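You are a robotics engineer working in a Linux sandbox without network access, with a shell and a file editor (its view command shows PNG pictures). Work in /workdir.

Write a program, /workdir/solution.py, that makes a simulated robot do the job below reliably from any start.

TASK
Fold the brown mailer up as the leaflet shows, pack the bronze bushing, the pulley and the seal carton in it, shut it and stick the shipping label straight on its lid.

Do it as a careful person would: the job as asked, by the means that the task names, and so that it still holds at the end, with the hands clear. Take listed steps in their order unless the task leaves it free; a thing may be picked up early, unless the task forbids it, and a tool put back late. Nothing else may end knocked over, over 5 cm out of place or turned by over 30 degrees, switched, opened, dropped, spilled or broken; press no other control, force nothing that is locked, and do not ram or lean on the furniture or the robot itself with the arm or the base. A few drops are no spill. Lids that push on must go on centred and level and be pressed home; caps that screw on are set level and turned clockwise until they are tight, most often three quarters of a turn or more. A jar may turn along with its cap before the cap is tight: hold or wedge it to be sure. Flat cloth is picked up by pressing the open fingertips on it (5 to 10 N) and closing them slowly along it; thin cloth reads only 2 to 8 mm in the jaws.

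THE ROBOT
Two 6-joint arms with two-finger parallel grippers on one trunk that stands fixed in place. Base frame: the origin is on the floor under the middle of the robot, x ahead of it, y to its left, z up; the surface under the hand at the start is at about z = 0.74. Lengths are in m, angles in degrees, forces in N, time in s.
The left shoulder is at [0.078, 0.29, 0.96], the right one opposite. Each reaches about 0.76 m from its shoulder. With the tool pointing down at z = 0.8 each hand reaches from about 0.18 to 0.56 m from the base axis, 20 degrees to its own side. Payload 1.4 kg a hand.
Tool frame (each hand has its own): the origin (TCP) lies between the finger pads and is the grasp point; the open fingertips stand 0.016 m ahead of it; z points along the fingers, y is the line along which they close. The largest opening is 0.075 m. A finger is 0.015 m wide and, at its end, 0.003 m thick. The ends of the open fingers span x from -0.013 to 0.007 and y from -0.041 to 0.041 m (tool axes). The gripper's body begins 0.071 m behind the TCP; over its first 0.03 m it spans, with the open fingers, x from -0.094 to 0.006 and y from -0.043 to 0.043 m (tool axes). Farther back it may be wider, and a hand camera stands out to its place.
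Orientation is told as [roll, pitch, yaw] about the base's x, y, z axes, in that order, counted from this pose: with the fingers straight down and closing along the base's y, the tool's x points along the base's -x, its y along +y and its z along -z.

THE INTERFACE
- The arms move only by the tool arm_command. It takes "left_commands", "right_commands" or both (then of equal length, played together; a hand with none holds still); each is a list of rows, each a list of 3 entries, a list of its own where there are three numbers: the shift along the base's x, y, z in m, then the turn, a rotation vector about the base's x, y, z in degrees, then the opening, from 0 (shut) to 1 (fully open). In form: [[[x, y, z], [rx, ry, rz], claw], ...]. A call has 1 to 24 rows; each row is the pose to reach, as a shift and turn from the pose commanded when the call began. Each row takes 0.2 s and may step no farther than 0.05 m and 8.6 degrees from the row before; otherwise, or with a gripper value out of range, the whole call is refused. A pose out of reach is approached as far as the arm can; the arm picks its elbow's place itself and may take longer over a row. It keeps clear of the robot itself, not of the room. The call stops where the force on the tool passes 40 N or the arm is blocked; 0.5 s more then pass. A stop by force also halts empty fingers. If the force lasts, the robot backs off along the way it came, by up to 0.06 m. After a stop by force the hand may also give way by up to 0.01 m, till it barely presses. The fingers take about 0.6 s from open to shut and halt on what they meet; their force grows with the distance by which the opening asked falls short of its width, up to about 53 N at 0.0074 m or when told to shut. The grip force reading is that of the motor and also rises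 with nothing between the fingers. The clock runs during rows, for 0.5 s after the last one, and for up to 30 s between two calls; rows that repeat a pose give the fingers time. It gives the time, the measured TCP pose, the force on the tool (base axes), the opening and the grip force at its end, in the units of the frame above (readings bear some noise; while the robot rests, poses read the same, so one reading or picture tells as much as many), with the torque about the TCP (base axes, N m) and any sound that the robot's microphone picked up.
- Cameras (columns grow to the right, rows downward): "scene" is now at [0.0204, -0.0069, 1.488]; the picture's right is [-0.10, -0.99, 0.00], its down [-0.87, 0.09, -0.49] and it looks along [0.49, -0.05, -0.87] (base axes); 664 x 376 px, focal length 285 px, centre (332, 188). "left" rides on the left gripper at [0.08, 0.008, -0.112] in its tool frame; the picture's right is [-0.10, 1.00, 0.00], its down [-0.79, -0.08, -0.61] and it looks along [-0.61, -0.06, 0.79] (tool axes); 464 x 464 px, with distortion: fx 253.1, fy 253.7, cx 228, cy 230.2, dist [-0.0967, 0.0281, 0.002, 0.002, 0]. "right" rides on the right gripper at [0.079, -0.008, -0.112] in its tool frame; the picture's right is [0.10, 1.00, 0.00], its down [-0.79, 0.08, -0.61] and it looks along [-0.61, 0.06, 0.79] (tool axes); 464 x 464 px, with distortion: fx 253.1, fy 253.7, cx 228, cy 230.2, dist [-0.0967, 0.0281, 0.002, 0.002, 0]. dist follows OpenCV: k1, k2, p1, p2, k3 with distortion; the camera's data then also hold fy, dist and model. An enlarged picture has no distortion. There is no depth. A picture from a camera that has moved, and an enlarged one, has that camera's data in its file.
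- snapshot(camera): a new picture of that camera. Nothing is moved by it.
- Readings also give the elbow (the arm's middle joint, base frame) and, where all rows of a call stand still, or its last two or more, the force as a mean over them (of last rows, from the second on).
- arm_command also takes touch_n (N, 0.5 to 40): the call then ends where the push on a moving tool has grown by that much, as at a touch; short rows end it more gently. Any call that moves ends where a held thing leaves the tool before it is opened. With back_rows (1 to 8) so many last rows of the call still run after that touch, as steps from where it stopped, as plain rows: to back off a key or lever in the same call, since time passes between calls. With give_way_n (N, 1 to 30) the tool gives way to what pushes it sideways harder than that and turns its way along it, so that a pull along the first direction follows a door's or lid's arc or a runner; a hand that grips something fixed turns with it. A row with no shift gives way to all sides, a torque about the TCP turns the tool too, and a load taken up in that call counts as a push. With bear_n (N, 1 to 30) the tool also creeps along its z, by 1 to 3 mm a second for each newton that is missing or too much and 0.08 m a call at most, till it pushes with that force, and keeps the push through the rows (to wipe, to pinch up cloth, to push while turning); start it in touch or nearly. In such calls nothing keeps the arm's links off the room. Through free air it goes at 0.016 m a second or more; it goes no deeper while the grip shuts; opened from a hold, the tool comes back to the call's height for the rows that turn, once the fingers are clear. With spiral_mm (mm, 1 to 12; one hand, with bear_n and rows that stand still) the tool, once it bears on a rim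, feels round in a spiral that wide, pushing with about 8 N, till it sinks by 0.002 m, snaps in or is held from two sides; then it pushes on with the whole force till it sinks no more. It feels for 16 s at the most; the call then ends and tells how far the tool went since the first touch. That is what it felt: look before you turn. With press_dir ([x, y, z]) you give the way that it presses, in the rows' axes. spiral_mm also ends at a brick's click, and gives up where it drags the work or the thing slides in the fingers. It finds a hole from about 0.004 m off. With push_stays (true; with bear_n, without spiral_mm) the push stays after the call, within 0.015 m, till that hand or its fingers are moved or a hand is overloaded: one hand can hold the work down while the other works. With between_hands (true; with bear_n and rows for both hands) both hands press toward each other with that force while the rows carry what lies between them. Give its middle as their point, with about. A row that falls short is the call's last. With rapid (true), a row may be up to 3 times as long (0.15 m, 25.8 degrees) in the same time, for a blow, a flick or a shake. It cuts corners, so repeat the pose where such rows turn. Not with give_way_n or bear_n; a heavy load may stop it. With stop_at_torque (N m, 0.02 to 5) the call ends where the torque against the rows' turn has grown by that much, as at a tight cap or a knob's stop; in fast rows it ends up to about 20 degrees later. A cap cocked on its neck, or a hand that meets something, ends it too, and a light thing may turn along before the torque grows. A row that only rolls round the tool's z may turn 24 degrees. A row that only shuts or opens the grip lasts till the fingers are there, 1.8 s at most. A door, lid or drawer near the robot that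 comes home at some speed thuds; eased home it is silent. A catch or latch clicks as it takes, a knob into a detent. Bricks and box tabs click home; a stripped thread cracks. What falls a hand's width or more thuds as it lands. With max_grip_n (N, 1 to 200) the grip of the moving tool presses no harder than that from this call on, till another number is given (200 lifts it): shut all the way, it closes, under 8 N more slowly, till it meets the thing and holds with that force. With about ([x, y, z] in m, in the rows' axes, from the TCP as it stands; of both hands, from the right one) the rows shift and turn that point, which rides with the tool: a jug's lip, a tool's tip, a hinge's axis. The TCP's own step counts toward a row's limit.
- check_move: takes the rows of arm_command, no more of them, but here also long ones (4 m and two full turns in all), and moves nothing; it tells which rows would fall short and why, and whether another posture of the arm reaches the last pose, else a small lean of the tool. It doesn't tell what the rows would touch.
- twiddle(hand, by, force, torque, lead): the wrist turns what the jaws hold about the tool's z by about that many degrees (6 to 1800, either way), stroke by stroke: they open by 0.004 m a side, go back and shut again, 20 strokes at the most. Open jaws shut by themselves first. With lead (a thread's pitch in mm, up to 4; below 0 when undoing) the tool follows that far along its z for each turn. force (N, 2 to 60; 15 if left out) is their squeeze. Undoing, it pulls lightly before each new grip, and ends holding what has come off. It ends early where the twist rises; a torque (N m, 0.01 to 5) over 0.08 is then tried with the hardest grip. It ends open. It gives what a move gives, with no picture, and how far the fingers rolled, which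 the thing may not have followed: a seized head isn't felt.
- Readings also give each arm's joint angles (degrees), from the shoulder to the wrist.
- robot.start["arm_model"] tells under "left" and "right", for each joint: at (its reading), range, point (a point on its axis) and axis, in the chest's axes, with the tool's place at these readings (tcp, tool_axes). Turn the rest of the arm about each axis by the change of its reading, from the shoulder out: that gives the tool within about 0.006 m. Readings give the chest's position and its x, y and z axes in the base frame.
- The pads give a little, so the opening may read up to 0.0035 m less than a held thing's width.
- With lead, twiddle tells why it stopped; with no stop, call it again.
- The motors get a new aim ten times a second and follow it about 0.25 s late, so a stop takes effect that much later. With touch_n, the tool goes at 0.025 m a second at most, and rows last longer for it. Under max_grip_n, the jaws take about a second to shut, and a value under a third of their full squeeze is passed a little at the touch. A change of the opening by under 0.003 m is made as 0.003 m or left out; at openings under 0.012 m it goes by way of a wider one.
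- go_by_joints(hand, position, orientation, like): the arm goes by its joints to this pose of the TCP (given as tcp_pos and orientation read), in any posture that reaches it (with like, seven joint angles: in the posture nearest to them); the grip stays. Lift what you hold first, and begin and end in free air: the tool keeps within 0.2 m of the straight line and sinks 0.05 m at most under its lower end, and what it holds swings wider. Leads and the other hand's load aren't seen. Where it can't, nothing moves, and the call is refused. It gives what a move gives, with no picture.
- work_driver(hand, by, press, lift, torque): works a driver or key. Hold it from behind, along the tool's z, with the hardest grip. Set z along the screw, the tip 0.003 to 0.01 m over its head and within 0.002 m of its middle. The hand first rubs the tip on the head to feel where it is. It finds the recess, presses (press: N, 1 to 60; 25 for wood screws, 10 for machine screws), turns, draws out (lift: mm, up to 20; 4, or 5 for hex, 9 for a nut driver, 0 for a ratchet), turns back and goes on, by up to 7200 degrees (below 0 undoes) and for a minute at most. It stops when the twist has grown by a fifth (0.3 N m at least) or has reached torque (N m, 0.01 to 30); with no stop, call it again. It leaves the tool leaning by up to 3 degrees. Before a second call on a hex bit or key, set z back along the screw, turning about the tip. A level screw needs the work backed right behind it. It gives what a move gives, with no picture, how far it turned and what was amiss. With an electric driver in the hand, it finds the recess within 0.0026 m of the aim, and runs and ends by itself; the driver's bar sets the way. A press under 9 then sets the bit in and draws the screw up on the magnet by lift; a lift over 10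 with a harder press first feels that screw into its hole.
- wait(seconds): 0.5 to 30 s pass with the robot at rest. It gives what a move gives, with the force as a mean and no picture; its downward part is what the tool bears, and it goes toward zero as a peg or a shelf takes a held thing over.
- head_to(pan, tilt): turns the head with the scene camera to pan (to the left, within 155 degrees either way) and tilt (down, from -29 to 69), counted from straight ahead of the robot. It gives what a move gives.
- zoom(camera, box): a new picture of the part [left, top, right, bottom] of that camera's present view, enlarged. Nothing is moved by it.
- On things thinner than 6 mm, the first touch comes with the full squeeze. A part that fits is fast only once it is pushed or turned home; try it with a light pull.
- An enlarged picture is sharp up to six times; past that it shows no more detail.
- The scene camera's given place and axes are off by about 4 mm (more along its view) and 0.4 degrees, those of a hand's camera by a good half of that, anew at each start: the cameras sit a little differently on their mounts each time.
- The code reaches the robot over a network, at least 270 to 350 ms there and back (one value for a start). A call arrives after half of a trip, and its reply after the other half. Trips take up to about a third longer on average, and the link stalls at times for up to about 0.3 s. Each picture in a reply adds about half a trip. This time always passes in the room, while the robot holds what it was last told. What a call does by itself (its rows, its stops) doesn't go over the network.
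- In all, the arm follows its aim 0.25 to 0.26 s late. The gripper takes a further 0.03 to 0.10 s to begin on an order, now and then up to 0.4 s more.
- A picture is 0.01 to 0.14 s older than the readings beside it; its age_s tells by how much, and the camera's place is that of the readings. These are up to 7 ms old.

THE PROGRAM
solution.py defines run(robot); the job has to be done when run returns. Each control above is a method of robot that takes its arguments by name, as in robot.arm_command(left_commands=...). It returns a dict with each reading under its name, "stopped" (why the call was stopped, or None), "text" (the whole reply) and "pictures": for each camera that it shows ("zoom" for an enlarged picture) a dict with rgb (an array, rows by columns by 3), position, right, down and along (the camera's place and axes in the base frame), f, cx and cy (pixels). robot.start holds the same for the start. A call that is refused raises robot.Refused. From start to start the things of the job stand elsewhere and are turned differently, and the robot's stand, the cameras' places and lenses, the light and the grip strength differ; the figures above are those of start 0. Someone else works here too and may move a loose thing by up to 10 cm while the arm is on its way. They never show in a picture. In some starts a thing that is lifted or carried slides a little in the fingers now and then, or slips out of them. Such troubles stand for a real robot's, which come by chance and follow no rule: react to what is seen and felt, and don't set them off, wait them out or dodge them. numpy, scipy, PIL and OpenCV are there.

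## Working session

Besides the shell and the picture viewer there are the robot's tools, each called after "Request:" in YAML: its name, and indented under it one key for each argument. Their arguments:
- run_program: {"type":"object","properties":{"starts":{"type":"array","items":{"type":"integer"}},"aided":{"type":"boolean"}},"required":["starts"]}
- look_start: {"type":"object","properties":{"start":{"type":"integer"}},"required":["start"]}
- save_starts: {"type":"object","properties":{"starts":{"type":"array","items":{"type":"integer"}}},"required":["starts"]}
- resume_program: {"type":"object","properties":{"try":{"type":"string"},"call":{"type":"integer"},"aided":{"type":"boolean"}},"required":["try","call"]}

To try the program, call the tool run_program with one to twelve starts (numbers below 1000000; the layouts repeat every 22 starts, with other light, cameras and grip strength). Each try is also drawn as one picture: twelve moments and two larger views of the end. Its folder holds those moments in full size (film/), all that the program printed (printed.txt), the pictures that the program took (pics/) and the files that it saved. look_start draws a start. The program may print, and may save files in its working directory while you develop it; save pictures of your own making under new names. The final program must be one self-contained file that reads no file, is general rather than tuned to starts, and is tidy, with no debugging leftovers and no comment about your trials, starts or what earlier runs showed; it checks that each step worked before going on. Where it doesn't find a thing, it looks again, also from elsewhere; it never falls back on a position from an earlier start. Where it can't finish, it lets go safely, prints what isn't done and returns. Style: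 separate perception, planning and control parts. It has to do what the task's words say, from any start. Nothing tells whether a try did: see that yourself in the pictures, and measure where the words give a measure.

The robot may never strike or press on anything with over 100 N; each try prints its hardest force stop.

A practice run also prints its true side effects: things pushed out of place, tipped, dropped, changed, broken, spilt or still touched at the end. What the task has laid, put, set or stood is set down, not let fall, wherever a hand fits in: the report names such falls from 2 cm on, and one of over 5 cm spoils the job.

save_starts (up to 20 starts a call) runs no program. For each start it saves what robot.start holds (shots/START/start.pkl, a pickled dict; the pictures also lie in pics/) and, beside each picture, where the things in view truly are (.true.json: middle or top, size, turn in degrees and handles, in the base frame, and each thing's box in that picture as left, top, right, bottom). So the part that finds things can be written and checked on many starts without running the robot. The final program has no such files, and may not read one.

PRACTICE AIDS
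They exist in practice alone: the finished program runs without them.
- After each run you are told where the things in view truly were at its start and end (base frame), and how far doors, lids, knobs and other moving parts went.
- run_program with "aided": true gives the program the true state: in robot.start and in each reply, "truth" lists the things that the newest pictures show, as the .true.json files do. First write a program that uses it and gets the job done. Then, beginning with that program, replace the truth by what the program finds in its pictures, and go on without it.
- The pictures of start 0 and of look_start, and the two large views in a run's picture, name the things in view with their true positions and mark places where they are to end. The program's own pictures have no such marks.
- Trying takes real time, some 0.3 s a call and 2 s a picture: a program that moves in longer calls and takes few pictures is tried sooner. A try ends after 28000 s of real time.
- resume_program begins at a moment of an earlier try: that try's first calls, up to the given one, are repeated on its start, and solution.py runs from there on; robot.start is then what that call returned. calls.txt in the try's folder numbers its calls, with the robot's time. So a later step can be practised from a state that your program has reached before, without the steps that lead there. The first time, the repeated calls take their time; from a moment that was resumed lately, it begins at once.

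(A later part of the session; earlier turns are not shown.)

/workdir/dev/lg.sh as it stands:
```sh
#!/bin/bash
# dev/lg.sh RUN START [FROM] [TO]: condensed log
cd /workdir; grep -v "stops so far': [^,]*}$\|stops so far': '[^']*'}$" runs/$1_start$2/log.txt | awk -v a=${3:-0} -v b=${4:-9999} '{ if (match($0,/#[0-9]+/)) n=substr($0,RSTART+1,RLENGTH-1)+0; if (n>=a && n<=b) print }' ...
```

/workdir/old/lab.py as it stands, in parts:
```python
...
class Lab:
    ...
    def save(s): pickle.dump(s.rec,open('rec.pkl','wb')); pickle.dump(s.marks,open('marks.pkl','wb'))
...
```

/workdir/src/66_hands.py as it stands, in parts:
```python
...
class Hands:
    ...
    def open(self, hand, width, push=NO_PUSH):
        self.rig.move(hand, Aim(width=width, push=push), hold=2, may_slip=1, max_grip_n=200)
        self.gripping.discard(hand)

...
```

```bash
cd /workdir && sed -n 1,340p src/70_steps.py
```

```text
# ======================================================================================
# The job, step by step
# ======================================================================================


class Job:
    def __init__(self, robot):
        self.belief = Belief()
        self.rig = Rig(robot, self.belief)
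        self.eyes = Eyes(self.rig, self.belief)
        self.planner = Planner(self.rig.arms, self.belief)
        self.hands = Hands(self.rig, self.planner)
        self.doubted = {}  # sightings of things that a hand's camera did not bear out
        self.pinch_tilts = {}  # for each flap, how the jaws are tilted as they press beside it
        self.label_grip = None  # how the right hand holds the label, while it does
        self.label_pressed = False

    def steps(self):
        return [
            ("finding the mailer, the parts and the label", self.get_bearings),
            ("making room for the work", self.make_room),
            ("folding the front and back walls", self.fold_walls),
            ("folding the ears", self.fold_ears),
            ("rolling the side walls", self.roll_sides),
            ("folding the tuck flap and the wings", self.fold_lid_flaps),
            ("packing the parts", self.pack),
            ("shutting the lid", self.shut),
            ("sticking the label on", self.label),
        ]

    @property
    def mailer(self):
        return self.belief.mailer()

    def attempt(self, goal, action, *arguments):
        """Try an action once, take the hands away and look at the mailer."""
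        try:
            action(*arguments)
            self.hands.retire()
        except Failure as trouble:
            print(f"Trouble with {goal}: {trouble}")
            self.hands.recover()
        self.planner.target = None
        self.eyes.look()

    def achieve(self, goal, done, action, *arguments, tries=5):
        """Repeat an action till its goal is met."""
        for _ in range(tries):
            if done():
                return
            self.attempt(goal, action, *arguments)
        if not done():
            raise Failure(f"{goal} did not come right")

    def fold(self, crease, least, action, *arguments):
        self.achieve(f"the {crease}", lambda: self.mailer.angles[crease] > least, action, *arguments)

    def confirm(self, planned):
        """Make sure, with a hand about to touch it, that the mailer lies where the plan has it."""
        self.eyes.glance()
        if not Stand.of(planned).holds(self.mailer, 0.008, 4):
            raise Failure("the mailer has been moved")

    def confirm_thing(self, hand, name):
        """Make sure, with the camera of the hand that is about to take it, that a thing lies where it was seen.

        A doubt is settled if the head's camera has found the thing at the same place again since.
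        """
        seen, doubted = self.belief.things[name], self.doubted.get(name)
        near = self.eyes.sight_from(hand, name, seen.place, 0.03)
        if doubted is not None and np.linalg.norm(doubted.place - seen.place) < 0.006:
            return near or seen
        if near is None or np.linalg.norm(near.place - seen.place) > 0.016 or name == CARTON and abs(sin(near.yaw - seen.yaw)) > 0.25:
            self.doubted[name] = seen
            raise Failure(f"the {name} may have been moved")
        return near

    # ---------------------------------------------------------------------- finding things

    def get_bearings(self):
        self.rig.swing({hand: [rest_aim(hand)] for hand in HANDS})
        self.eyes.find_flat_blank()
        for hand in HANDS:
            self.calibrate(hand)
        self.belief.fix_calibration()
        for name in (LABEL, *PARTS):
            self.eyes.find(name)
        self.eyes.look()

    def calibrate(self, hand):
        rig, colours = self.rig, []
        rig.swing({hand: [ready_aim(hand)]})
        for aim in calibration_aims(rig.arms[hand], rig.arms[other(hand)], self.mailer, self.belief.table, 9):
            try:
                rig.swing({hand: [aim]}, hold=3)
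            except Stopped:
                rig.swing({hand: [ready_aim(hand)]}, hold=2)
                rig.resync(hand)
                continue
            colours += filter(None, [self.eyes.calibrate_with(hand)])
            if len(colours) == 6:
                break
        rig.swing({hand: [ready_aim(hand), rest_aim(hand)]})
        if len(colours) < 3:
            raise Failure(f"the {hand} hand's camera does not find the mailer")
        self.belief.colours[hand] = Colours(*np.median(colours, axis=0))

    # ---------------------------------------------------------------------- moving the mailer

    def make_room(self):
        goal = stand_for_tuck(self.belief)
        zone = work_zone(self.belief, drag_route(self.belief, goal))
        for name in sorted(PARTS, key=lambda name: -room_from(zone, self.belief.things[name].place)):
            self.achieve(f"setting the {name} aside", lambda: self.is_aside(name, zone), self.set_aside, name, zone)

    def drag_to(self, goal, shift=0.012, degrees=4):
        def arrived():
            return goal.holds(self.mailer, shift, degrees)

        self.achieve("dragging the blank", arrived, self.drag_along, goal, arrived, tries=8)

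    def drag_along(self, goal, arrived):
        for _ in range(4):
            self.drag(*plan_leg(self.planner, goal))
            if arrived():
                return

    def drag(self, goal, aims):
        """Press two fingertips on the flat blank and lead it toward a stand."""
        rig, planned, down = self.rig, self.mailer, -DRAG_FORCE * UP
        for hand in HANDS:
            if rig.arms[hand].pose()[0][2] < TABLE_Z + 0.15:
                self.hands.travel(hand, ready_aim(hand))
        for hand, aim in aims.items():
            self.hands.travel(hand, raised(aim, DRAG_HOVER))
        self.confirm(planned)
        rig.move_together({hand: [raised(aim, 8 * MM)] for hand, aim in aims.items()}, hold=1)
        rig.move_together({hand: [aim, Aim(push=down)] for hand, aim in aims.items()}, step=5 * MM, hold=1)
        for _ in range(2):
            paths = {hand: drag_path(aim, Stand.of(self.mailer), goal) for hand, aim in aims.items()}
            self.belief.expect_place(0.01, 3, goal[:2], goal.yaw)
            rig.move_together(paths, step=30 * MM, spin=8, hold=1)
            aims = {hand: path[-1] for hand, path in paths.items()}
            self.eyes.glance()
            if goal.holds(self.mailer, 0.008, 3) or not goal.holds(self.mailer, 0.025, 8):
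                break
        tips = {hand: arm.pose()[0] for hand, arm in rig.arms.items()}
        rig.move_together({hand: [Aim(tip, push=down), Aim(), Aim(tip + 0.01 * UP)] for hand, tip in tips.items()})
        for hand, arm in rig.arms.items():
            self.hands.withdraw(hand, clear_of(arm.aim()).tip - arm.aim().tip)

    def shift_to(self, stand, within=0.012):
        self.achieve("shifting the mailer", lambda: stand.holds(self.mailer, within, 4), self.shift, stand)

    def shift(self, stand):
        """Take the mailer by its front wall and slide it to a stand."""
        planned = self.mailer
        hand, aims = plan_shift(self.planner, planned, stand)
        self.hands.travel(hand, drawn_back(aims[0], 0.05))
        self.confirm(planned)
        self.rig.approach(hand, aims[0])
        self.hands.grip(hand, 15)
        self.belief.expect_place(0.01, 3, stand[:2], stand.yaw)
        if "front wall" in self.belief.springy:
            self.belief.expect({"front wall": 88})
        self.rig.move(hand, *[raised(aim, 4 * MM)._replace(width=0.0) for aim in aims], Aim(aims[-1].tip), hold=2)
        self.hands.release(hand)

    # ---------------------------------------------------------------------- folding

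    def held_stroke(self, hand, touches, spots, force, shapes=(), sequel=lambda last: []):
        """Hold the bottom down with the other hand at one of some spots. Returns the aims of a stroke."""
        planner, planned, holder = self.planner, self.mailer, other(hand)
        aims = sum(planner.stroke(hand, touches(planned), planner.idle(holder)), [])
        aim = planner.hold(holder, [planned.at(*spot, 2.8) for spot in spots], force,
                           [planned] + [planned.folded(folds) for folds in shapes], planner.swept(hand, aims + sequel(aims[-1])))
        self.hands.hover(holder, aim)
        self.confirm(planned)
        self.hands.hold_down(holder, aim, force)
        self.eyes.glance()
        return planner.stroke(hand, touches(self.mailer))

    def bend_up(self, crease):
        """Give a flat flap enough of a bend for a finger to get under it."""
        rig, planned, down = self.rig, self.mailer, -PINCH_FORCE * UP
        hand, pinch = plan_pinch(self.planner, planned, crease)
        self.hands.travel(hand, pinch.hovering())
        self.confirm(planned)
        pinch = pinch._replace(hinge=pinch.hinge + self.mailer.origin - planned.origin)
        wide = min(pinch.length + 0.014, JAW_SPAN)
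        inward, level = -pinch.outward * (wide - pinch.length) / 2, self.pinch_tilts.get(crease, -3)
        rig.move(hand, pinch.aim(level, wide, inward + 6 * MM * UP), hold=2)
        rig.settle(hand)
        rig.move(hand, pinch.aim(level, wide, inward), Aim(push=down), step=3 * MM, hold=1)
        before = rig.arms[hand].pose()[0]
        self.belief.expect({crease: 0.42 * (pinch.tilt - 6)})
        width = self.hands.grip(hand, 12, 0.02, down)
        inward = inward + pinch.outward * (wide - width) / 2
        if width < pinch.length - 0.012:
            inner_slid = (rig.arms[hand].pose()[0] - before) @ pinch.outward > 0
            self.pinch_tilts[crease] = level + (5 if inner_slid else -3)
            raise Failure("a finger has slid over the flap")
        lift = [pinch.aim(tilt, width, inward, down)._replace(width=None) for tilt in np.linspace(level + 3, pinch.tilt, 6)]
        rig.move(hand, *lift, spin=8, hold=1, may_slip=1)
        tip, axes = rig.arms[hand].pose()
        parting = pinch.aim(pinch.tilt, wide).tip - pinch.aim(pinch.tilt, rig.arms[hand].width).tip
        rig.move(hand, Aim(tip + parting, axes, wide, down), step=3 * MM, hold=1, may_slip=2, max_grip_n=200)
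        self.hands.gripping.discard(hand)
        rig.move(hand, *self.hands.ease(hand), pinch.leaving())

    def fold_walls(self):
        self.fold("tuck flap", 12, self.bend_up_at, stand_for_tuck(self.belief), 0.025, "tuck flap")
        self.fold("front wall", 10, self.bend_up_at, stand_for_walls(self.belief), 0.015, "front wall")
        self.fold("back wall", 74, self.raise_back_wall)
        self.fold("front wall", 74, self.raise_front_wall)

    def bend_up_at(self, stand, within, crease):
        self.drag_to(stand, within, within / (3 * MM))
        self.bend_up(crease)

    def raise_back_wall(self):
        if self.mailer.angles["back wall"] < 25:
            self.drag_to(stand_for_walls(self.belief), 0.02, 5)
        spots = [(x, -24) for x in (-20, 0, 20)]
        phases = self.held_stroke("left", back_wall_touches, spots, 20, [{"back wall": 160, "lid": -58}])
        rest = {"back wall": 92, "lid": -23, "tuck flap": 20, "left back ear": -38, "right back ear": -40}
        self.raise_wall("left", "back wall", phases, rest, self.mailer.way(-0.07, 0, 0.01))

    def raise_front_wall(self):
        spots = itertools.product((-122, -108), (20, 28))
        shapes = [{"front wall": angle} for angle in (75, 100, 130)] + [{"front wall": 158, "left front ear": -75, "right front ear": -75}]
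        phases = self.held_stroke("right", front_wall_touches, spots, 22, shapes)
        self.raise_wall("right", "front wall", phases, {"front wall": 96, "left front ear": -42, "right front ear": -42})

    def raise_wall(self, hand, wall, phases, rest, away=None):
        """Swing a wall up and press it far past upright, against its ears, till the crease has set."""
        rig, mailer = self.rig, self.mailer
        entry, lift, swing, crease = phases
        self.hands.enter(hand, entry)
        self.belief.expect(rest)
        if lift:
            rig.move(hand, lift[0], step=8 * MM, hold=2)
            rig.move(hand, *lift[1:], step=9 * MM)
        offset = self.hands.follow(hand, swing)
        for aim, force in zip(crease, (12, 18, 20)):
            toward = unit(aim.push)
            offset = offset - toward * (offset @ toward)
            rig.move(hand, aim._replace(tip=aim.tip + offset, push=force * toward), step=8 * MM, hold=2)
        for force in (24, 28, 32):
            rig.wait(2)
            if fold_reached(mailer, wall, rig.arms[hand].pose()[0]) > 158:
                break
            rig.move(hand, Aim(push=force * toward), hold=1)
        rig.wait(6)
        self.hands.retrace(hand, swing + crease, away)
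        self.hands.let_go(other(hand))

    def fold_ears(self):
        for side, end in itertools.product(HANDS, ("back", "front")):
            self.fold(f"{side} {end} ear", 80, self.fold_ear, side, end)

    def fold_ear(self, side, end):
        ear, wall = f"{side} {end} ear", end + " wall"
        self.shift_to(stand_for_sides(self.belief), 0.02)
        self.achieve(f"easing the {wall}", lambda: self.mailer.angles[wall] < 85, self.nudge, side, end, 55, 48, 77)
        entry, swing, crease = self.held_stroke(side, lambda mailer: ear_touches(mailer, side, end), far_spots(side), 15)
        self.hands.enter(side, entry)
        self.belief.expect({ear: 5, wall: None})
        self.hands.follow(side, swing, stride=2, limit=0.0, blocked=0.018)
        if crease:
            self.belief.expect({ear: 95, wall: 76})
            self.hands.follow(side, crease, stride=3, limit=0.0, blocked=0.024)
        self.rig.wait(1)
        self.hands.retrace(side, (swing + crease)[-7:])
        self.hands.let_go(other(side))

    def nudge(self, hand, end, x, height, goal):
        shapes = [{end + " wall": angle} for angle in (goal, (goal + self.mailer.angles[end + " wall"]) / 2)]
        entry, push = self.held_stroke(hand, lambda mailer: nudge_touches(mailer, end, SIGN[hand] * x, height, goal), far_spots(hand), 12, shapes)
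        self.hands.enter(hand, entry)
        self.belief.expect({end + " wall": goal})
        self.rig.move(hand, *push, step=5 * MM, hold=2)
        self.hands.press_to(hand, push[-1], unit(push[-1].push))
        self.hands.retrace(hand, entry[-1:] + push[:1])
        self.hands.let_go(other(hand))

    def right_wall(self, end):
        """The ears of a leaning wall stand up above the rim, in the way of a side wall's top."""
        def lean():
            return abs(self.mailer.angles[end + " wall"] - 91)

        if lean() > 5:
            self.attempt(f"righting the {end} wall", self.set_upright, end)
        self.achieve(f"righting the {end} wall", lambda: lean() < 8, self.set_upright, end, tries=4)

    def set_upright(self, end):
        if end == "front":
            self.shift(stand_for_sides(self.belief))
        else:
            self.nudge("right", end, *((55, 48, 86) if self.mailer.angles["back wall"] > 90 else (75, 35, 95)))

    def roll_sides(self):
        for side in ("right", "left"):
            self.achieve(f"the {side} side wall", lambda: self.is_rolled(side), self.roll, side)
        self.belief.hold_fast({"front wall": 90, "back wall": 90})

    def is_rolled(self, side):
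        return side + " outer wall" not in self.belief.springy and self.mailer.angles[side + " outer wall"] > 80

    def bend_of(self, side):
        """The angle between a side's outer wall and its inner one."""
        return self.mailer.angles[side + " wall top"] + self.mailer.angles[side + " inner wall"]

    def roll(self, side):
        """Stand a side up, roll its end over the ears and push it down inside till its tabs click."""
        rig, hands = self.rig, self.hands
        self.shift_to(stand_for_sides(self.belief), 0.02)
        if self.mailer.angles[side + " outer wall"] > 35 and self.bend_of(side) > 75:
            down, out = self.hook_again(side)
        else:
            down, out = self.hook(side)
        clicks = rig.clicks
        try:
            self.belief.expect({**rolled_side(side), **side_chain(side, 62, 57, 50)})
            hands.follow(side, down, stride=2, limit=0.0, step=5 * MM, blocked=0.022)
            self.latch(side, lambda: rig.clicks > clicks)
        finally:
            if rig.clicks > clicks:
                self.belief.hold_fast(rolled_side(side))
        hands.open(side, 0.03)
        rig.move(side, *out, may_slip=3)
        hands.let_go(other(side))

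    def hook(self, side):
        """Lift a side and press its end level over the ears. Returns the aims that take it down, and those out."""
        rig, hands = self.rig, self.hands
        first = not self.is_rolled(other(side))
        if first:
```

```bash
cd /workdir && sed -n 340,680p src/70_steps.py
```

```text
        if first:
            self.right_wall("back")
        if self.mailer.angles[side + " outer wall"] < 8:
            self.achieve(f"the {side} inner wall", lambda: self.bend_of(side) > 9, self.bend_up, side + " inner wall")
            self.shift_to(stand_for_sides(self.belief), 0.02)
        for end in ("front", "back") * first:
            self.right_wall(end)
        entry, lift = self.held_stroke(side, lambda mailer: roll_touches(self.planner, mailer, side), far_spots(side), 16,
                                       sequel=lambda last: sum(roll_jaws(self.mailer, side, last), []))
        over, level, down, out = roll_jaws(self.mailer, side, lift[-1])
        hands.enter(side, entry)
        self.belief.expect(side_chain(side, 45, 10, 20))
        rig.move(side, lift[0], step=8 * MM, hold=1)
        hands.follow(side, lift[1:], stride=3, limit=0.0, step=12 * MM)
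        if self.rig.arms[side].pose()[0][2] < TABLE_Z + 0.06:
            raise Failure("the finger did not get under the side")
        rig.move(side, *over, hold=1, may_slip=3)
        hands.follow(side, over[-1:] * 2 + level, step=4 * MM)
        return down, out

    def hook_again(self, side):
        _, (above,) = self.held_stroke(side, lambda mailer: astride_touches(self.planner, mailer, side), far_spots(side), 16,
                                       sequel=lambda last: sum(roll_jaws(self.mailer, side, last), []))
        first, *standing = rehook(self.mailer, side, above.axes)
        self.hands.enter(side, [drawn_back(first, 0.05), first])
        self.rig.move(side, *standing, step=6 * MM, hold=1, may_slip=3)
        _, _, down, out = roll_jaws(self.mailer, side, above)
        return down[1:], out

    def latch(self, hand, clicked):
        """Squeeze the foot of a doubled side wall, then take it higher up and push it down, till it clicks."""
        rig, hands, arm = self.rig, self.hands, self.rig.arms[hand]

        def sink(forces):
            for force in forces:
                if not clicked() and arm.pose()[0][2] > TABLE_Z + 0.011:
                    rig.move(hand, Aim(np.r_[arm.aim().tip[:2], arm.pose()[0][2] - 4 * MM], push=-force * UP), step=4 * MM, hold=1, may_slip=3)

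        sink((6, 10))
        hands.grip(hand, 25)
        for force in (11, 15, 18):
            hands.relax(hand)
            if clicked():
                return
            hands.open(hand, 0.02)
            rig.move(hand, Aim(np.r_[arm.pose()[0][:2], TABLE_Z + 0.026]), step=6 * MM, hold=1, may_slip=3)
            hands.grip(hand, force)
            sink((force + 3, force + 8, min(force + 13, 27)))
        hands.relax(hand)

    def hold_front_wall(self, hand, others):
        planned = self.mailer
        aim = plan_wall_hold(self.planner, planned, hand, others)
        self.hands.hover(hand, aim)
        self.confirm(planned)
        self.hands.holder = hand
        self.rig.approach(hand, aim._replace(push=NO_PUSH))
        self.hands.grip(hand, 30)
        self.rig.move(hand, Aim(push=aim.push), hold=1)
        self.eyes.glance()

    def fold_lid_flaps(self):
        self.fold("tuck flap", 60, self.twist, "left", plan_tuck, {"tuck flap": 71, "lid": -30})
        for side in HANDS:
            self.fold(side + " lid wing", 82, self.fold_wing, side)

    def twist(self, hand, plan, rest):
        """Take a flap of the lid in the jaws and bend it over while the other hand holds the box."""
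        self.shift_to(stand_for_lid(self.belief), 0.02)
        rig, planner, holder = self.rig, self.planner, other(hand)
        self.hold_front_wall(holder, planner.swept(hand, plan(planner, self.mailer, hand, holder_room(planner, self.mailer, holder))))
        coming, first, *bend, last = plan(planner, self.mailer, hand, None)
        self.hands.enter(hand, [coming._replace(width=0.04), first._replace(width=0.04)])
        self.belief.expect(rest)
        self.hands.grip(hand, 25)
        bend = [aim._replace(width=None) for aim in bend]
        rig.move(hand, *bend, spin=7, hold=5)
        rig.move(hand, *bend[-2:-4:-1], last._replace(width=None), spin=7, hold=1)
        self.hands.release(hand, 0.03)
        self.hands.release(holder)

    def fold_wing(self, side):
        planner, holder, wing = self.planner, other(side), side + " lid wing"
        self.fold(wing, 28, self.twist, side, plan_wing, {wing: 41, "lid": None})
        self.shift_to(stand_for_lid(self.belief), 0.02)
        phases = planner.stroke(side, wing_touches(self.mailer, side), holder_room(planner, self.mailer, holder))
        self.hold_front_wall(holder, planner.swept(side, sum(phases, [])))
        entry, fold = planner.stroke(side, wing_touches(self.mailer, side))
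        self.hands.enter(side, entry)
        self.belief.expect({wing: 93, "lid": -35, "tuck flap": None})
        self.hands.follow(side, fold, stride=2, limit=0.008)
        self.hands.retrace(side, fold[-9:])
        self.hands.release(holder)

    # ---------------------------------------------------------------------- the parts

    def is_aside(self, name, zone):
        """Whether a part is out of the way and can be taken with a nearly upright hand."""
        place = self.belief.things[name].place
        return room_from(zone, place) > 0.045 and np.hypot(*(place - CHAINS["left"].base)[:2]) < 0.55

    def set_aside(self, name, zone):
        self.eyes.find(name)
        self.carry(name, parking_places(self.belief, zone, name)[:3], 0.03, 0.035)
        self.hands.retire()
        self.eyes.find(name)

    def pack(self):
        for name in PARTS:
            self.achieve(f"packing the {name}", lambda: is_inside(self.mailer, self.belief.things[name]), self.pack_part, name)
        for name in PARTS:
            self.eyes.find(name)
            self.achieve(f"getting the {name} off the wall", lambda: not self.way_from_flaps(name).any(), self.slide_part, name)

    def way_from_flaps(self, name):
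        return way_from_flaps(self.mailer, name, self.belief.things[name])

    def pack_part(self, name):
        if not is_inside(self.mailer, self.eyes.find(name)):
            self.shift_to(stand_for_lid(self.belief), 0.025)
            self.carry(name, slots_for(self.belief, name), 0.004, 0.1)
            self.hands.retire()
            self.eyes.find(name)

    def slide_part(self, name):
        self.planner.target, way = name, self.way_from_flaps(name)
        hand = "right" if way[0] < 0 else "left"
        entry, draw = self.planner.stroke(hand, sliding_touches(self.mailer, self.belief.things[name], way))
        self.hands.enter(hand, entry)
        self.rig.move(hand, *draw, step=3 * MM, hold=2)
        self.hands.press_to(hand, draw[-1], unit(self.mailer.way(*way)))
        self.hands.let_go(hand)
        self.hands.retire()
        self.eyes.find(name)

    def carry(self, name, places, opening, height):
        """Take a part with the left hand and set it down at one of some places, coming down from a height."""
        rig, hands, arm = self.rig, self.hands, self.rig.arms["left"]
        self.planner.target, planned, sighting = name, self.mailer, self.belief.things[name]
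        take, put, width = plan_carry(self.planner, name, places, opening)
        hands.travel("left", drawn_back(take, 0.08)._replace(width=JAW_SPAN), hold=3)
        near = self.confirm_thing("left", name)
        steepness = np.interp(-take.axes[2, 2], [cos(36), cos(12)], [0, 0.8])  # a low view tells little of the distance
        take = take._replace(tip=take.tip + steepness * (near.place - sighting.place), width=JAW_SPAN)
        self.grasp(name, take, width)
        try:
            rig.move("left", Aim(take.tip + 0.01 * UP), Aim(take.tip + 0.035 * UP), step=10 * MM, hold=1)
            if abs(arm.width - width) > 5 * MM:
                raise Failure(f"the {name} is not square in the grip")
            hands.travel("left", above(put, height))
            if height > 0.05:
                self.confirm(planned)
            self.set_down(put, height, width)
        except Failure:
            if "left" in hands.gripping and arm.width > width - 0.01:
                hands.back_out("left")
                hands.travel("left", above(take, 0.035))
                self.set_down(take, 0.035, width)
            raise
        self.belief.things[name] = sighting._replace(place=min(places, key=lambda place: np.linalg.norm(place - put.tip)))

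    def grasp(self, name, take, width):
        """Feel for the table with the open fingers on both sides of a part, and shut them at the height that suits it."""
        rig, arm, height = self.rig, self.rig.arms["left"], GRIP_HEIGHTS[name]
        low = raised(take, -height)
        rig.approach("left", raised(low, 9 * MM))
        rig.move("left", raised(low, -2 * MM)._replace(push=-2 * UP), step=4 * MM, hold=2)
        table = arm.pose()[0][2]
        if table > low.tip[2] + 9 * MM:
            raise Failure(f"a finger has come down on the {name}")
        push = NO_PUSH if height else -1.5 * UP
        self.hands.follow("left", [Aim(np.r_[take.tip[:2], table + height], push=push)] * (2 if height else 1), limit=0.006)
        for _ in range(3):
            if self.hands.grip("left", 10, push=push) < width + 6 * MM:
                break
            rig.move("left", raised(arm.aim(), 1.5 * MM), hold=1)  # the fingers may be stuck on the table
        if name != CARTON:
            self.hands.grip("left", 200, push=push)
        if abs(arm.width - width) > 6 * MM:
            raise Failure(f"the {name} is not square in the grip")

    def set_down(self, aim, height, width):
        rig = self.rig
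        rig.approach("left", above(aim, 0.6 * height))
        if rig.arms["left"].width < width - 0.01:
            raise Failure("the part has slipped out")
        rig.move("left", Aim(aim.tip + 0.01 * UP), hold=1)
        rig.move("left", Aim(aim.tip), step=4 * MM, hold=1, may_slip=1)
        self.hands.open("left", rig.arms["left"].width + (0.009 if height > 0.05 else 0.025))
        rig.move("left", above(aim, max(height, 0.05)))

    # ---------------------------------------------------------------------- the lid and the label

    def shut(self):
        self.fold_lid_flaps()
        self.achieve("the lid", self.is_shut, self.shut_lid, tries=6)

    def is_shut(self):
        return self.mailer.angles["lid"] > 86

    def shut_lid(self):
        if self.mailer.angles["lid"] > 58:
            self.press_lid()
        else:
            self.swing_lid_down()

    def swing_lid_down(self):
        """Swing the lid down with one hand while the other keeps the box from sliding.

        An open lid pulls the box forward; one that has been bent over before lets it be pushed back.
        """
        rig, hands, planned = self.rig, self.hands, self.mailer
        hand, (coming, *aims) = plan_shut(self.planner, planned)
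        backer, end = other(hand), "front" if planned.angles["lid"] < 20 else "back"
        count = DRAWING_STAGES if end == "front" else len(aims)
        entry, = self.planner.stroke(backer, backing_touches(planned, backer, end), self.planner.swept(hand, aims[:count]))
        hands.travel(backer, entry[0])
        hands.travel(hand, coming)
        self.confirm(planned)
        hands.holder = backer
        rig.move(backer, *entry[1:-1])
        rig.approach(backer, entry[-1])
        rig.approach(hand, drawn_back(aims[0], 0.012)._replace(push=NO_PUSH))
        self.belief.expect({"lid": 78, "tuck flap": 100})
        offset = hands.follow(hand, aims[:count], limit=0.015, step=8 * MM, blocked=0.03)
        hands.retrace(backer, entry)
        hands.travel(backer, rest_aim(backer))
        hands.follow(hand, aims[count:], limit=0.015, step=8 * MM, offset=offset)
        rig.wait(1)
        hands.let_go(hand)

    def press_lid(self, hand="left"):
        planned = self.mailer
        entry, push = self.planner.stroke(hand, press_touches(planned))
        self.hands.travel(hand, entry[0])
        self.confirm(planned)
        self.rig.approach(hand, entry[-1])
        self.hands.follow(hand, push, limit=0.006, step=5 * MM)
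        self.rig.wait(2)
        self.belief.expect({"lid": 88})
        self.hands.let_go(hand)

    def label(self):
        self.achieve("turning the box for the label", self.suits_label, self.swivel)
        self.achieve("taking the label", lambda: self.label_grip is not None, self.take_label)
        self.achieve("laying the label", lambda: self.label_grip is None, self.lay_label)
        self.achieve("pressing the label on", lambda: self.label_pressed, self.dab_label)
        self.achieve("the lid", self.is_shut, self.shut_lid)
        goal = label_place(self.mailer)
        label = self.eyes.spot(LABEL, goal.place)
        if label.quality < 0.5 or abs(sin(label.yaw - goal.yaw)) > sin(6) or np.linalg.norm(label.place - goal.place) > 0.015:
            raise Failure("the label is not straight on the lid")

    def suits_label(self):
        """Whether the wrist can both take the label as the feeder offers it and lay it on the box as that stands."""
        return plan_label(self.planner, self.mailer)[0] < plan_label(self.planner, swivelled(self.mailer, 25))[0] + 8

    def swivel(self):
        planned, goal = self.mailer, swivelled(self.mailer, 25)
        entry, push = self.planner.stroke("right", swivel_touches(planned, 25))
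        self.hands.travel("right", entry[0])
        self.confirm(planned)
        self.belief.expect_place(0.015, 8, goal.origin[:2], goal.yaw)
        self.rig.move("right", *entry[1:])
        self.rig.move("right", *push, step=8 * MM, hold=2)
        self.hands.withdraw("right", goal.way(0, -0.015, 0.06))

    def take_label(self):
        """Grip a corner that stands out of the feeder and peel the label off its liner from the side."""
        rig, hands = self.rig, self.hands
        label = self.eyes.find(LABEL)
        cost, (before, take, shut, rolled, *lifts), grip = plan_label(self.planner, self.mailer)
        require_room("right", cost)
        self.planner.target = LABEL
        hands.travel("right", raised(before, 0.03), hold=3)
        self.confirm_thing("right", LABEL)
        rig.move("right", before, hold=2)
        rig.approach("right", take)
        rig.move("right", shut._replace(width=0.012), hold=1)
        hands.grip("right", 40)
        rig.move("right", rolled, spin=3, hold=2)
        hands.follow("right", lifts, step=6 * MM, blocked=0.012)
        hands.keeping = "right"
        try:
            hands.retire()
        except Failure:
            hands.recover()
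        if self.eyes.spot(LABEL, label.place, 0.03).quality > 0.6:
            hands.keeping = None
            raise Failure("the label has stayed in its feeder")
        self.label_grip = grip

    def lay_label(self):
        """Lay the label down from its far edge, hold it there and slip the fingers off."""
        rig, hands = self.rig, self.hands
        hands.travel("right", raised(laying(self.mailer, *self.label_grip)[0], 0.05))
        self.eyes.glance()
        mailer = self.mailer
        aims = laying(mailer, *self.label_grip)
        leaving = slipping_off(mailer, aims[-1])
        press = self.planner.hold("left", [mailer.at(LABEL_X + x, 22, LID_TOP) for x in (-20, -10, 0)], 6, [mailer],
                                  self.planner.swept("right", aims[-1:] + leaving))
        rig.approach("right", raised(aims[0], 8 * MM))
        hands.keeping = self.label_grip = None
        for aim in aims:
            rig.move("right", aim, step=4 * MM, hold=2, may_slip=1)
        hands.hover("left", press)
        hands.hold_down("left", press, 6)
        rig.move("right", Aim(aims[-1].tip + 4 * MM * UP), may_slip=1)
        hands.open("right", 0.012)
        rig.move("right", *leaving, step=6 * MM, hold=1)
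        hands.let_go("left")
        hands.travel("left", rest_aim("left"))

    def dab_label(self):
        planned = self.mailer
        aims = dabs(self.planner, planned)
        self.hands.hover("left", aims[0])
        self.confirm(planned)
        for aim in aims:
            self.rig.move("left", raised(aim, 0.012))
            self.rig.move("left", aim, Aim(push=-5 * UP), Aim(push=-5 * UP), Aim(push=-5 * UP), Aim(), raised(aim, 0.012), step=6 * MM)
        self.label_pressed = True
        self.hands.let_go("left")


def run(robot):
    job = Job(robot)
    steps = job.steps()
    for number, (_, step) in enumerate(steps):
        try:
            step()
        except Failure as trouble:
            job.hands.keeping = None
            job.hands.recover()
            print(f"Stopped: {trouble}. Not done: {', '.join(name for name, _ in steps[number:])}.")
            return
    print("The mailer is folded, packed, shut and labelled.")
```

```bash
cd /workdir && bash dev/lg.sh 120 225 | sed -n 76,100p | cut -c1-260; ls runs/120_start225*/film; tail -30 runs/120_start225*/printed.txt | cut -c1-300
```

```text
    plan right z [-0.87, -0.1, -0.49] x [0.5, -0.2, -0.8] cost 4.2
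  #643 look p103 2s (402,36,-89) d(2,-1,-0) l=-18 rW=42 
#670 look p106 2s (407,35,-89) d(2,-1,-0) l=-27 rW=97 
#670 == packing the parts (1922 s)
#670 > packing the seal carton
  cost left 28 best_option<best_option
  carry take lean 20 put tilt 7 z [0.03, 0.45, -0.89] x [-0.0, -0.9, -0.5]
#695 look p111 2s (407,35,-89) d(2,-1,-0)  
#695 > packing the pulley
  carry take lean 0 put tilt 27 z [0.03, 0.45, -0.89] x [0.3, -0.9, -0.4]
#720 look p116 2s (406,30,-87) d(3,-2,-0)  
#720 > packing the bronze bushing
  carry take lean 0 put tilt 19 z [0.14, 0.3, -0.94] x [-1.0, 0.1, -0.1]
#746 look p121 3s (406,30,-87) d(3,-2,-0)  
#749 == shutting the lid (2081 s)
#749 > the lid
  plan left z [0.5, 0.15, -0.85] x [-0.9, 0.1, -0.5] cost 1.6
#785 look p126 2s (405,30,-90) d(1,-2,-0) lW=93 l=92 tf=88 
#785 == sticking the label on (2201 s)
label at yaw -90 [8, 52, 1] take lean 46 cost 0.8
label at yaw -65 [8, 52, 1] take lean 46 cost 0.8
#785 > taking the label
  label at yaw -90 [8, 52, 1] take lean 46 cost 0.8
  #801 spot shipping label p129 (400,-259,86) q-0.35 true (240,-491,934,159) tilt 94
#802 look p130 2s (405,30,-90) d(1,-2,-0)  
00_0s.png
01_52s.png
02_117s.png
03_186s.png
04_295s.png
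05_456s.png
06_711s.png
07_885s.png
08_1097s.png
09_1353s.png
10_1665s.png
11_1950s.png
```

```bash
cd /workdir && grep -n -i -E "bushing|pulley|carton" runs/120_start225*/log.txt | tail -16 | cut -c1-260; ls runs/120_start225*/pics | tail -40
```

```text
14:  #69 spot pulley p25 (271,579,21) q0.95 true (270,577,748,82) tilt 0
144:#670 > packing the seal carton
145:  #671 spot seal carton p107 (604,355,-70) q0.85 true (604,356,748,109) tilt 0
149:  #673 hand seal carton p108 (604,361,-70) q0.88 true (604,356,748,109) tilt 0
151:  #694 spot seal carton p110 (409,41,-94) q0.80 true (407,42,751,85) tilt 0
153:#695 > packing the pulley
154:  #696 spot pulley p112 (271,579,58) q0.95 true (270,577,748,82) tilt 0
157:  #698 hand pulley p113 (266,583,21) q0.93 true (270,577,748,82) tilt 0
159:  #719 spot pulley p115 (408,-12,-90) q0.94 true (407,-11,751,153) tilt 0
161:#720 > packing the bronze bushing
162:  #721 spot bronze bushing p117 (294,471,-87) q0.90 true (293,471,749,61) tilt 0
165:  #723 hand bronze bushing p118 (293,476,30) q0.79 true (293,471,749,61) tilt 0
167:  #745 spot bronze bushing p120 (435,84,10) q0.78 true (429,85,761,44) tilt 35
169:#747 spot seal carton p122 (406,49,83) q0.75 true (405,50,751,82) tilt 0
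170:#748 spot pulley p123 (408,-12,-94) q0.94 true (407,-11,751,153) tilt 0
171:#749 spot bronze bushing p124 (435,84,15) q0.78 true (429,85,761,44) tilt 35
783_zoom.json
783_zoom.png
784_zoom.json
784_zoom.png
786_left.json
786_left.png
798_zoom.json
798_zoom.png
808_zoom.json
808_zoom.png
809_zoom.json
809_zoom.png
810_zoom.json
810_zoom.png
811_zoom.json
811_zoom.png
812_zoom.json
812_zoom.png
817_zoom.json
817_zoom.png
849_zoom.json
849_zoom.png
850_zoom.json
850_zoom.png
852_right.json
852_right.png
866_zoom.json
866_zoom.png
867_zoom.json
867_zoom.png
869_zoom.json
869_zoom.png
885_zoom.json
885_zoom.png
887_zoom.json
887_zoom.png
907_zoom.json
907_zoom.png
908_zoom.json
908_zoom.png
```

```bash
cd /workdir && ls runs/120_start225*/pics | grep png | awk -F_ '$1>=770 && $1<=812' | tr '\n' ' '; python3 - <<'E'
from PIL import Image
import glob
d=glob.glob('/workdir/runs/120_start225*/pics')[0]
fs=[d+'/%d_zoom.png'%i for i in (783,808,809,810,811,812)]
ims=[Image.open(f).convert('RGB') for f in fs]
W=480
ims=[i.resize((W,int(i.height*W/i.width))) for i in ims]
H=max(i.height for i in ims)
m=Image.new('RGB',(W*3,H*2))
for k,i in enumerate(ims): m.paste(i,((k%3)*W,(k//3)*H))
m.save('/workdir/tmp/a.png')
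E
```

```text
772_zoom.png 782_zoom.png 783_zoom.png 784_zoom.png 786_left.png 798_zoom.png 808_zoom.png 809_zoom.png 810_zoom.png 811_zoom.png 812_zoom.png 
```

View /workdir/tmp/a.png

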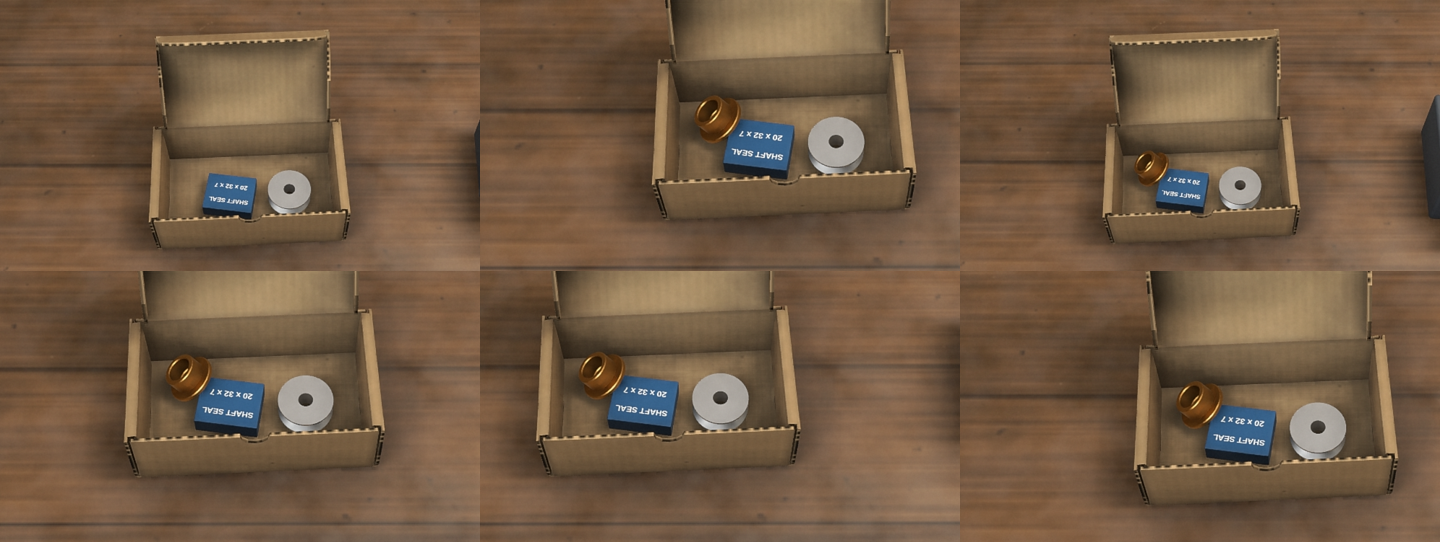

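```bash
cd /workdir && cat src/60_plans.py
```

```text
# ======================================================================================
# Planning: where the work is done
# ======================================================================================


def rest_aim(hand):
    """Out of the scene camera's way. The fingers stay as they are, so that they cannot take anything along."""
    side = CHAINS[hand].side
    return Aim(np.array([0.26, 0.50 * side, 0.96]), turn(UP, 20 * side) @ DOWN)


def ready_aim(hand):
    return Aim(np.array([0.30, 0.32 * CHAINS[hand].side, 0.95]), DOWN, 0.0)


def leaning(toward, lean, camera_side):
    """Axes of a tool whose wrist leans from the vertical toward a level direction."""
    level = unit([toward[0], toward[1], 0])
    return turn(np.cross(UP, level), lean) @ tool_axes(-UP, unit([camera_side[0], camera_side[1], 0]))


def room_to_body(balls):
    """How far balls keep from the plate on which the arms stand."""
    return np.maximum(balls[..., 0] - 0.18, balls[..., 2] - 0.895) - balls[..., 3]


def free_sweep(arm, start, end, other_balls, table):
    """Whether an arm keeps off the robot and off whatever may stand on the table between two postures."""
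    for joints in np.linspace(start, end, 8):
        balls = arm.chain.balls(joints, 0.0)
        floor = TABLE_Z + np.where(balls[:, 1] < -0.04, 0.11, 0.05)
        if ((balls[:, 2] - balls[:, 3] < floor).any() or balls[:, 0].max() > table.back - 0.06
                or gap_between(balls, other_balls) < 0.05 or room_to_body(balls[:-12]).min() < 0.015):
            return False
    return True


def calibration_aims(arm, other_arm, mailer, table, count):
    """Poses from which a hand's camera sees the flat blank, with the joints set as differently as may be."""
    random, options = np.random.default_rng(0), []
    other_balls = other_arm.chain.balls(other_arm.joints, other_arm.width)
    for _ in range(600):
        axes = leaning(random.normal(size=2), random.uniform(0, 55), random.normal(size=2))
        gaze = axes @ [-0.61, 0, 0.79]
        tip = mailer.at(0, 25, 0) - random.uniform(0.22, 0.36) * gaze + axes @ (FINGERTIP - HAND_CAMERA)
        joints = arm.joints_for(tip, axes) if gaze[2] < -0.6 and tip[2] > TABLE_Z + 0.06 else None
        if joints is None or arm.chain.margin(joints) < 8 or joints[2] < 52 * DEG:  # a stretched arm reads less truly
            continue
        if free_sweep(arm, arm.joints, joints, other_balls, table):
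            options.append((joints, Aim(tip, axes)))
    visited, aims = [arm.joints], []
    while options and len(aims) < count:
        novelty = [min(np.linalg.norm((joints - seen) * [1, 1, 1, 1, 1.5, 0.5]) for seen in visited) for joints, _ in options]
        joints, aim = options.pop(int(np.argmax(novelty)))
        if free_sweep(arm, visited[-1], joints, other_balls, table):
            visited.append(joints)
            aims.append(aim)
    return aims


class Stand(NamedTuple):
    """Where the mailer stands: the middle of its bottom, and its yaw."""
    x: float
    y: float
    yaw: float

    def at(self, points):
        """The places of points given in the mailer's frame."""
        return np.array(points) @ turn(UP, self.yaw).T + [self.x, self.y, TABLE_Z]

    def holds(self, mailer, shift, degrees):
        return np.hypot(*(mailer.origin[:2] - self[:2])) < shift and abs(wrap(mailer.yaw - self.yaw)) < degrees

    @staticmethod
    def of(mailer):
        return Stand(*mailer.origin[:2], mailer.yaw)


def room_for_blank(stand, belief):
    """How far the flat blank would keep from the label feeder and from what stands at the back."""
    rim, label = stand.at(RIM_POINT[::3]), belief.things[LABEL]
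    beside = np.abs((rim - label.at(FEEDER_MIDDLE)) @ turn(UP, label.yaw))[:, :2] - 0.06
    return min(np.where(beside.max(1) > 0, np.linalg.norm(np.maximum(beside, 0), axis=1), beside.max(1)).min(),
               belief.table.back - rim[:, 0].max() + 0.01)


def clear_of_feeder(belief, x, yaw):
    return max([Stand(x, y, yaw) for y in np.arange(0.05, 0.2, 0.01)], key=lambda stand: min(room_for_blank(stand, belief), 0.03))


def stand_for_tuck(belief):
    """With the tuck flap within easy reach of the left hand."""
    return clear_of_feeder(belief, max(0.40, belief.table.front + 0.065), -35)


def stand_for_walls(belief):
    """Turned so that one hand gets under the lid from the side while the other holds the bottom."""
    return clear_of_feeder(belief, min(max(0.39, belief.table.front + 0.075), belief.table.back - 0.285), -60)


def stand_for_sides(belief):
    """Square to the robot, with room for the right hand between the mailer and the feeder."""
    return Stand(max(0.40, belief.table.front + 0.045), 0.135, -90)


def stand_for_lid(belief):
    """Within the reach of both hands from above."""
    return Stand(max(0.395, belief.table.front + 0.055), 0.03, -90)


TURNING_POINT = np.array([0.0, 0.035, 0.0])  # the middle of the flat blank's outline


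def stands_along(corners, step=15.0):
    """Stands on the way through corners (x, y of the turning point, yaw), at most a step of yaw or 2 mm a degree apart."""
    poses = [corners[0]]
    for a, b in zip(corners, corners[1:]):
        count = int(np.ceil(max(abs(b[2] - a[2]), np.hypot(*(b - a)[:2]) / (2 * MM)) / step - 1e-6))
        poses += list(np.linspace(a, b, count + 1)[1:])
    return [Stand(*(pose[:2] - turn(UP, pose[2])[:2] @ TURNING_POINT), pose[2]) for pose in poses]


def drag_route(belief, goal):
    """The corners of a way along which the flat blank can be dragged and turned to a stand."""
    mailer = belief.mailer()
    start, end = Stand.of(mailer).at(TURNING_POINT)[:2], goal.at(TURNING_POINT)[:2]
    need = min(room_for_blank(Stand.of(mailer), belief), room_for_blank(goal, belief), 0.025) - 0.003
    swing, routes = wrap(goal.yaw - mailer.yaw), []
    for yaw in (mailer.yaw + swing, mailer.yaw + swing - 360 * np.sign(swing)):
        first, last = np.r_[start, mailer.yaw], np.r_[end, yaw]
        routes.append([first, last])
        for pivot in [(end[0] + x, y) for x in (-0.04, -0.02, 0.0, 0.04) for y in np.arange(0.0, 0.24, 0.03)]:
            before, after = np.r_[pivot, mailer.yaw], np.r_[pivot, yaw]
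            routes += [[first, before, last], [first, after, last], [first, before, after, last]]

    def cost(route):
        stands = stands_along(route)
        room = min(room_for_blank(stand, belief) for stand in stands)
        return len(stands) + 2 * len(route) + 2000 * max(need - room, 0)

    return min(routes, key=cost)


def work_zone(belief, route):
    """Places on the table that the mailer or the fingers will pass over."""
    blank = np.vstack([RIM_POINT[::3], 0.6 * RIM_POINT[::6]])
    walls, sides = stand_for_walls(belief), stand_for_sides(belief)
    return np.vstack([stand.at(blank) for stand in stands_along(route) + [walls]] + [
        sides.at(blank[blank[:, 1] < 0.12]),
        walls.at([(-0.13, y, 0) for y in (0.1, 0.16, 0.22, 0.27)]),
        sides.at([(-0.27, y, 0) for y in (-0.04, 0.0, 0.04)]),
    ])


def room_from(zone, place):
    return np.linalg.norm((zone - place)[:, :2], axis=1).min()


def parking_places(belief, zone, name):
    """Bare places outside the work zone where a part can wait, the best first."""
    others = np.array([sighting.place for key, sighting in belief.things.items() if key != name])

    def cost(place):
        reach = np.hypot(*(place - CHAINS["left"].base)[:2])
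        return (max(0.065 - room_from(zone, place), 0) * 30 + max(0.08 - room_from(others, place), 0) * 40
                + max(abs(reach - 0.41) - 0.07, 0) * 6 - min(room_from(zone, place), 0.12))

    table = belief.table
    places = [np.array([x, y, TABLE_Z]) for x in np.arange(table.front + 0.05, table.back - 0.07, 0.015) for y in np.arange(0.25, 0.6, 0.015)]
    return sorted(filter(table.is_bare, places), key=cost)


DRAG_FORCE, DRAG_HOVER = 8.0, 0.05
DRAG_PANELS = [name for name in NAMES if name != "bottom" and not name.endswith("top")]


def drag_path(aim, start, end):
    """The aims with which a fingertip, pressed on the card, goes along as the blank moves from one stand to another."""
    swing, first, last = wrap(end.yaw - start.yaw), start.at(TURNING_POINT), end.at(TURNING_POINT)
    shares = np.linspace(0, 1, max(3, int(abs(swing) / 10) + 2))
    tips = np.array([first + share * (last - first) + turn(UP, share * swing) @ (aim.tip - first) for share in shares])
    drags = np.gradient(tips, axis=0)
    drags = 0.55 * drags / np.maximum(np.linalg.norm(drags, axis=1), 2 * MM)[:, None]
    return [Aim(tip, turn(UP, share * swing) @ aim.axes, 0.0, DRAG_FORCE * (drag - UP)) for share, tip, drag in zip(shares, tips, drags)]


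def plan_drag(planner, mailer, goal):
    """The cost and the aims of the two fingertips that are set on the flat blank to drag it to a stand.

    They hold little better than the table does, so they go far apart and on small panels, whose corners travel as they do.
    """
    start, options = Stand.of(mailer), {hand: [] for hand in HANDS}
    swing = wrap(goal.yaw - start.yaw)
    for name, hand in itertools.product(DRAG_PANELS, HANDS):
        outline = np.c_[PANELS[name].outline, np.full(len(PANELS[name].outline), CARD)]
        points = np.vstack([(outline.min(0) + outline.max(0)) / 2, outline])
        before, after = start.at(points), goal.at(points)
        if min(before[0, 0], after[0, 0]) < planner.belief.table.front + 0.015 or mailer.angles[name] > 8:
            continue
        to_base, ways = CHAINS[hand].base - (before[0] + after[0]) / 2, list(itertools.product((0, 12, 27, 42), (0, 90, 180, 270)))
        aims = [Aim(before[0], turn(UP, -swing / 2) @ leaning(to_base, lean, turn(UP, roll) @ to_base), 0.0) for lean, roll in ways]
        paths = [[raised(path[step], 3 * MM) for step in (0, len(path) // 2, -1)] + [raised(path[0], DRAG_HOVER)._replace(push=NO_PUSH)]
                 for path in (drag_path(aim, start, goal) for aim in aims)]
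        cost, number = planner.choose(hand, paths, [[mailer]] * 4, planner.idle(other(hand)), np.array([(lean / 30) ** 2 for lean, _ in ways]))
        if cost < 30:
            travel = np.linalg.norm(after - before, axis=1)
            options[hand].append((cost, travel[0], travel[1:].mean(), aims[number], [planner.swept(hand, [aim]) for aim in paths[number]]))
    best = (np.inf, None)
    for left, right in itertools.product(*options.values()):
        cost = left[0] + right[0] + 60 * (left[2] + right[2]) / (left[1] + right[1]) - 60 + 1 / max(np.linalg.norm(left[3].tip - right[3].tip), MM)
        if cost < best[0] and all(gap_between(padded(a), padded(b)) > 0.01 for a, b in zip(left[4], right[4])):
            best = cost, dict(zip(HANDS, (left[3], right[3])))
    return best


def plan_leg(planner, goal):
    """The next stand on the flat blank's way to a goal, as far on as the arms reach, and the fingertips' aims for the drag."""
    mailer, route = planner.belief.mailer(), drag_route(planner.belief, goal)
    for step in (50, 25, 12):
        stand = next((stand for stand in stands_along(route, step) if not stand.holds(mailer, 0.4 * step * MM, 0.12 * step)), goal)
        cost, aims = plan_drag(planner, mailer, stand)
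        if cost < 150:
            return stand, aims
    raise Failure("the hands do not both reach the blank")
```

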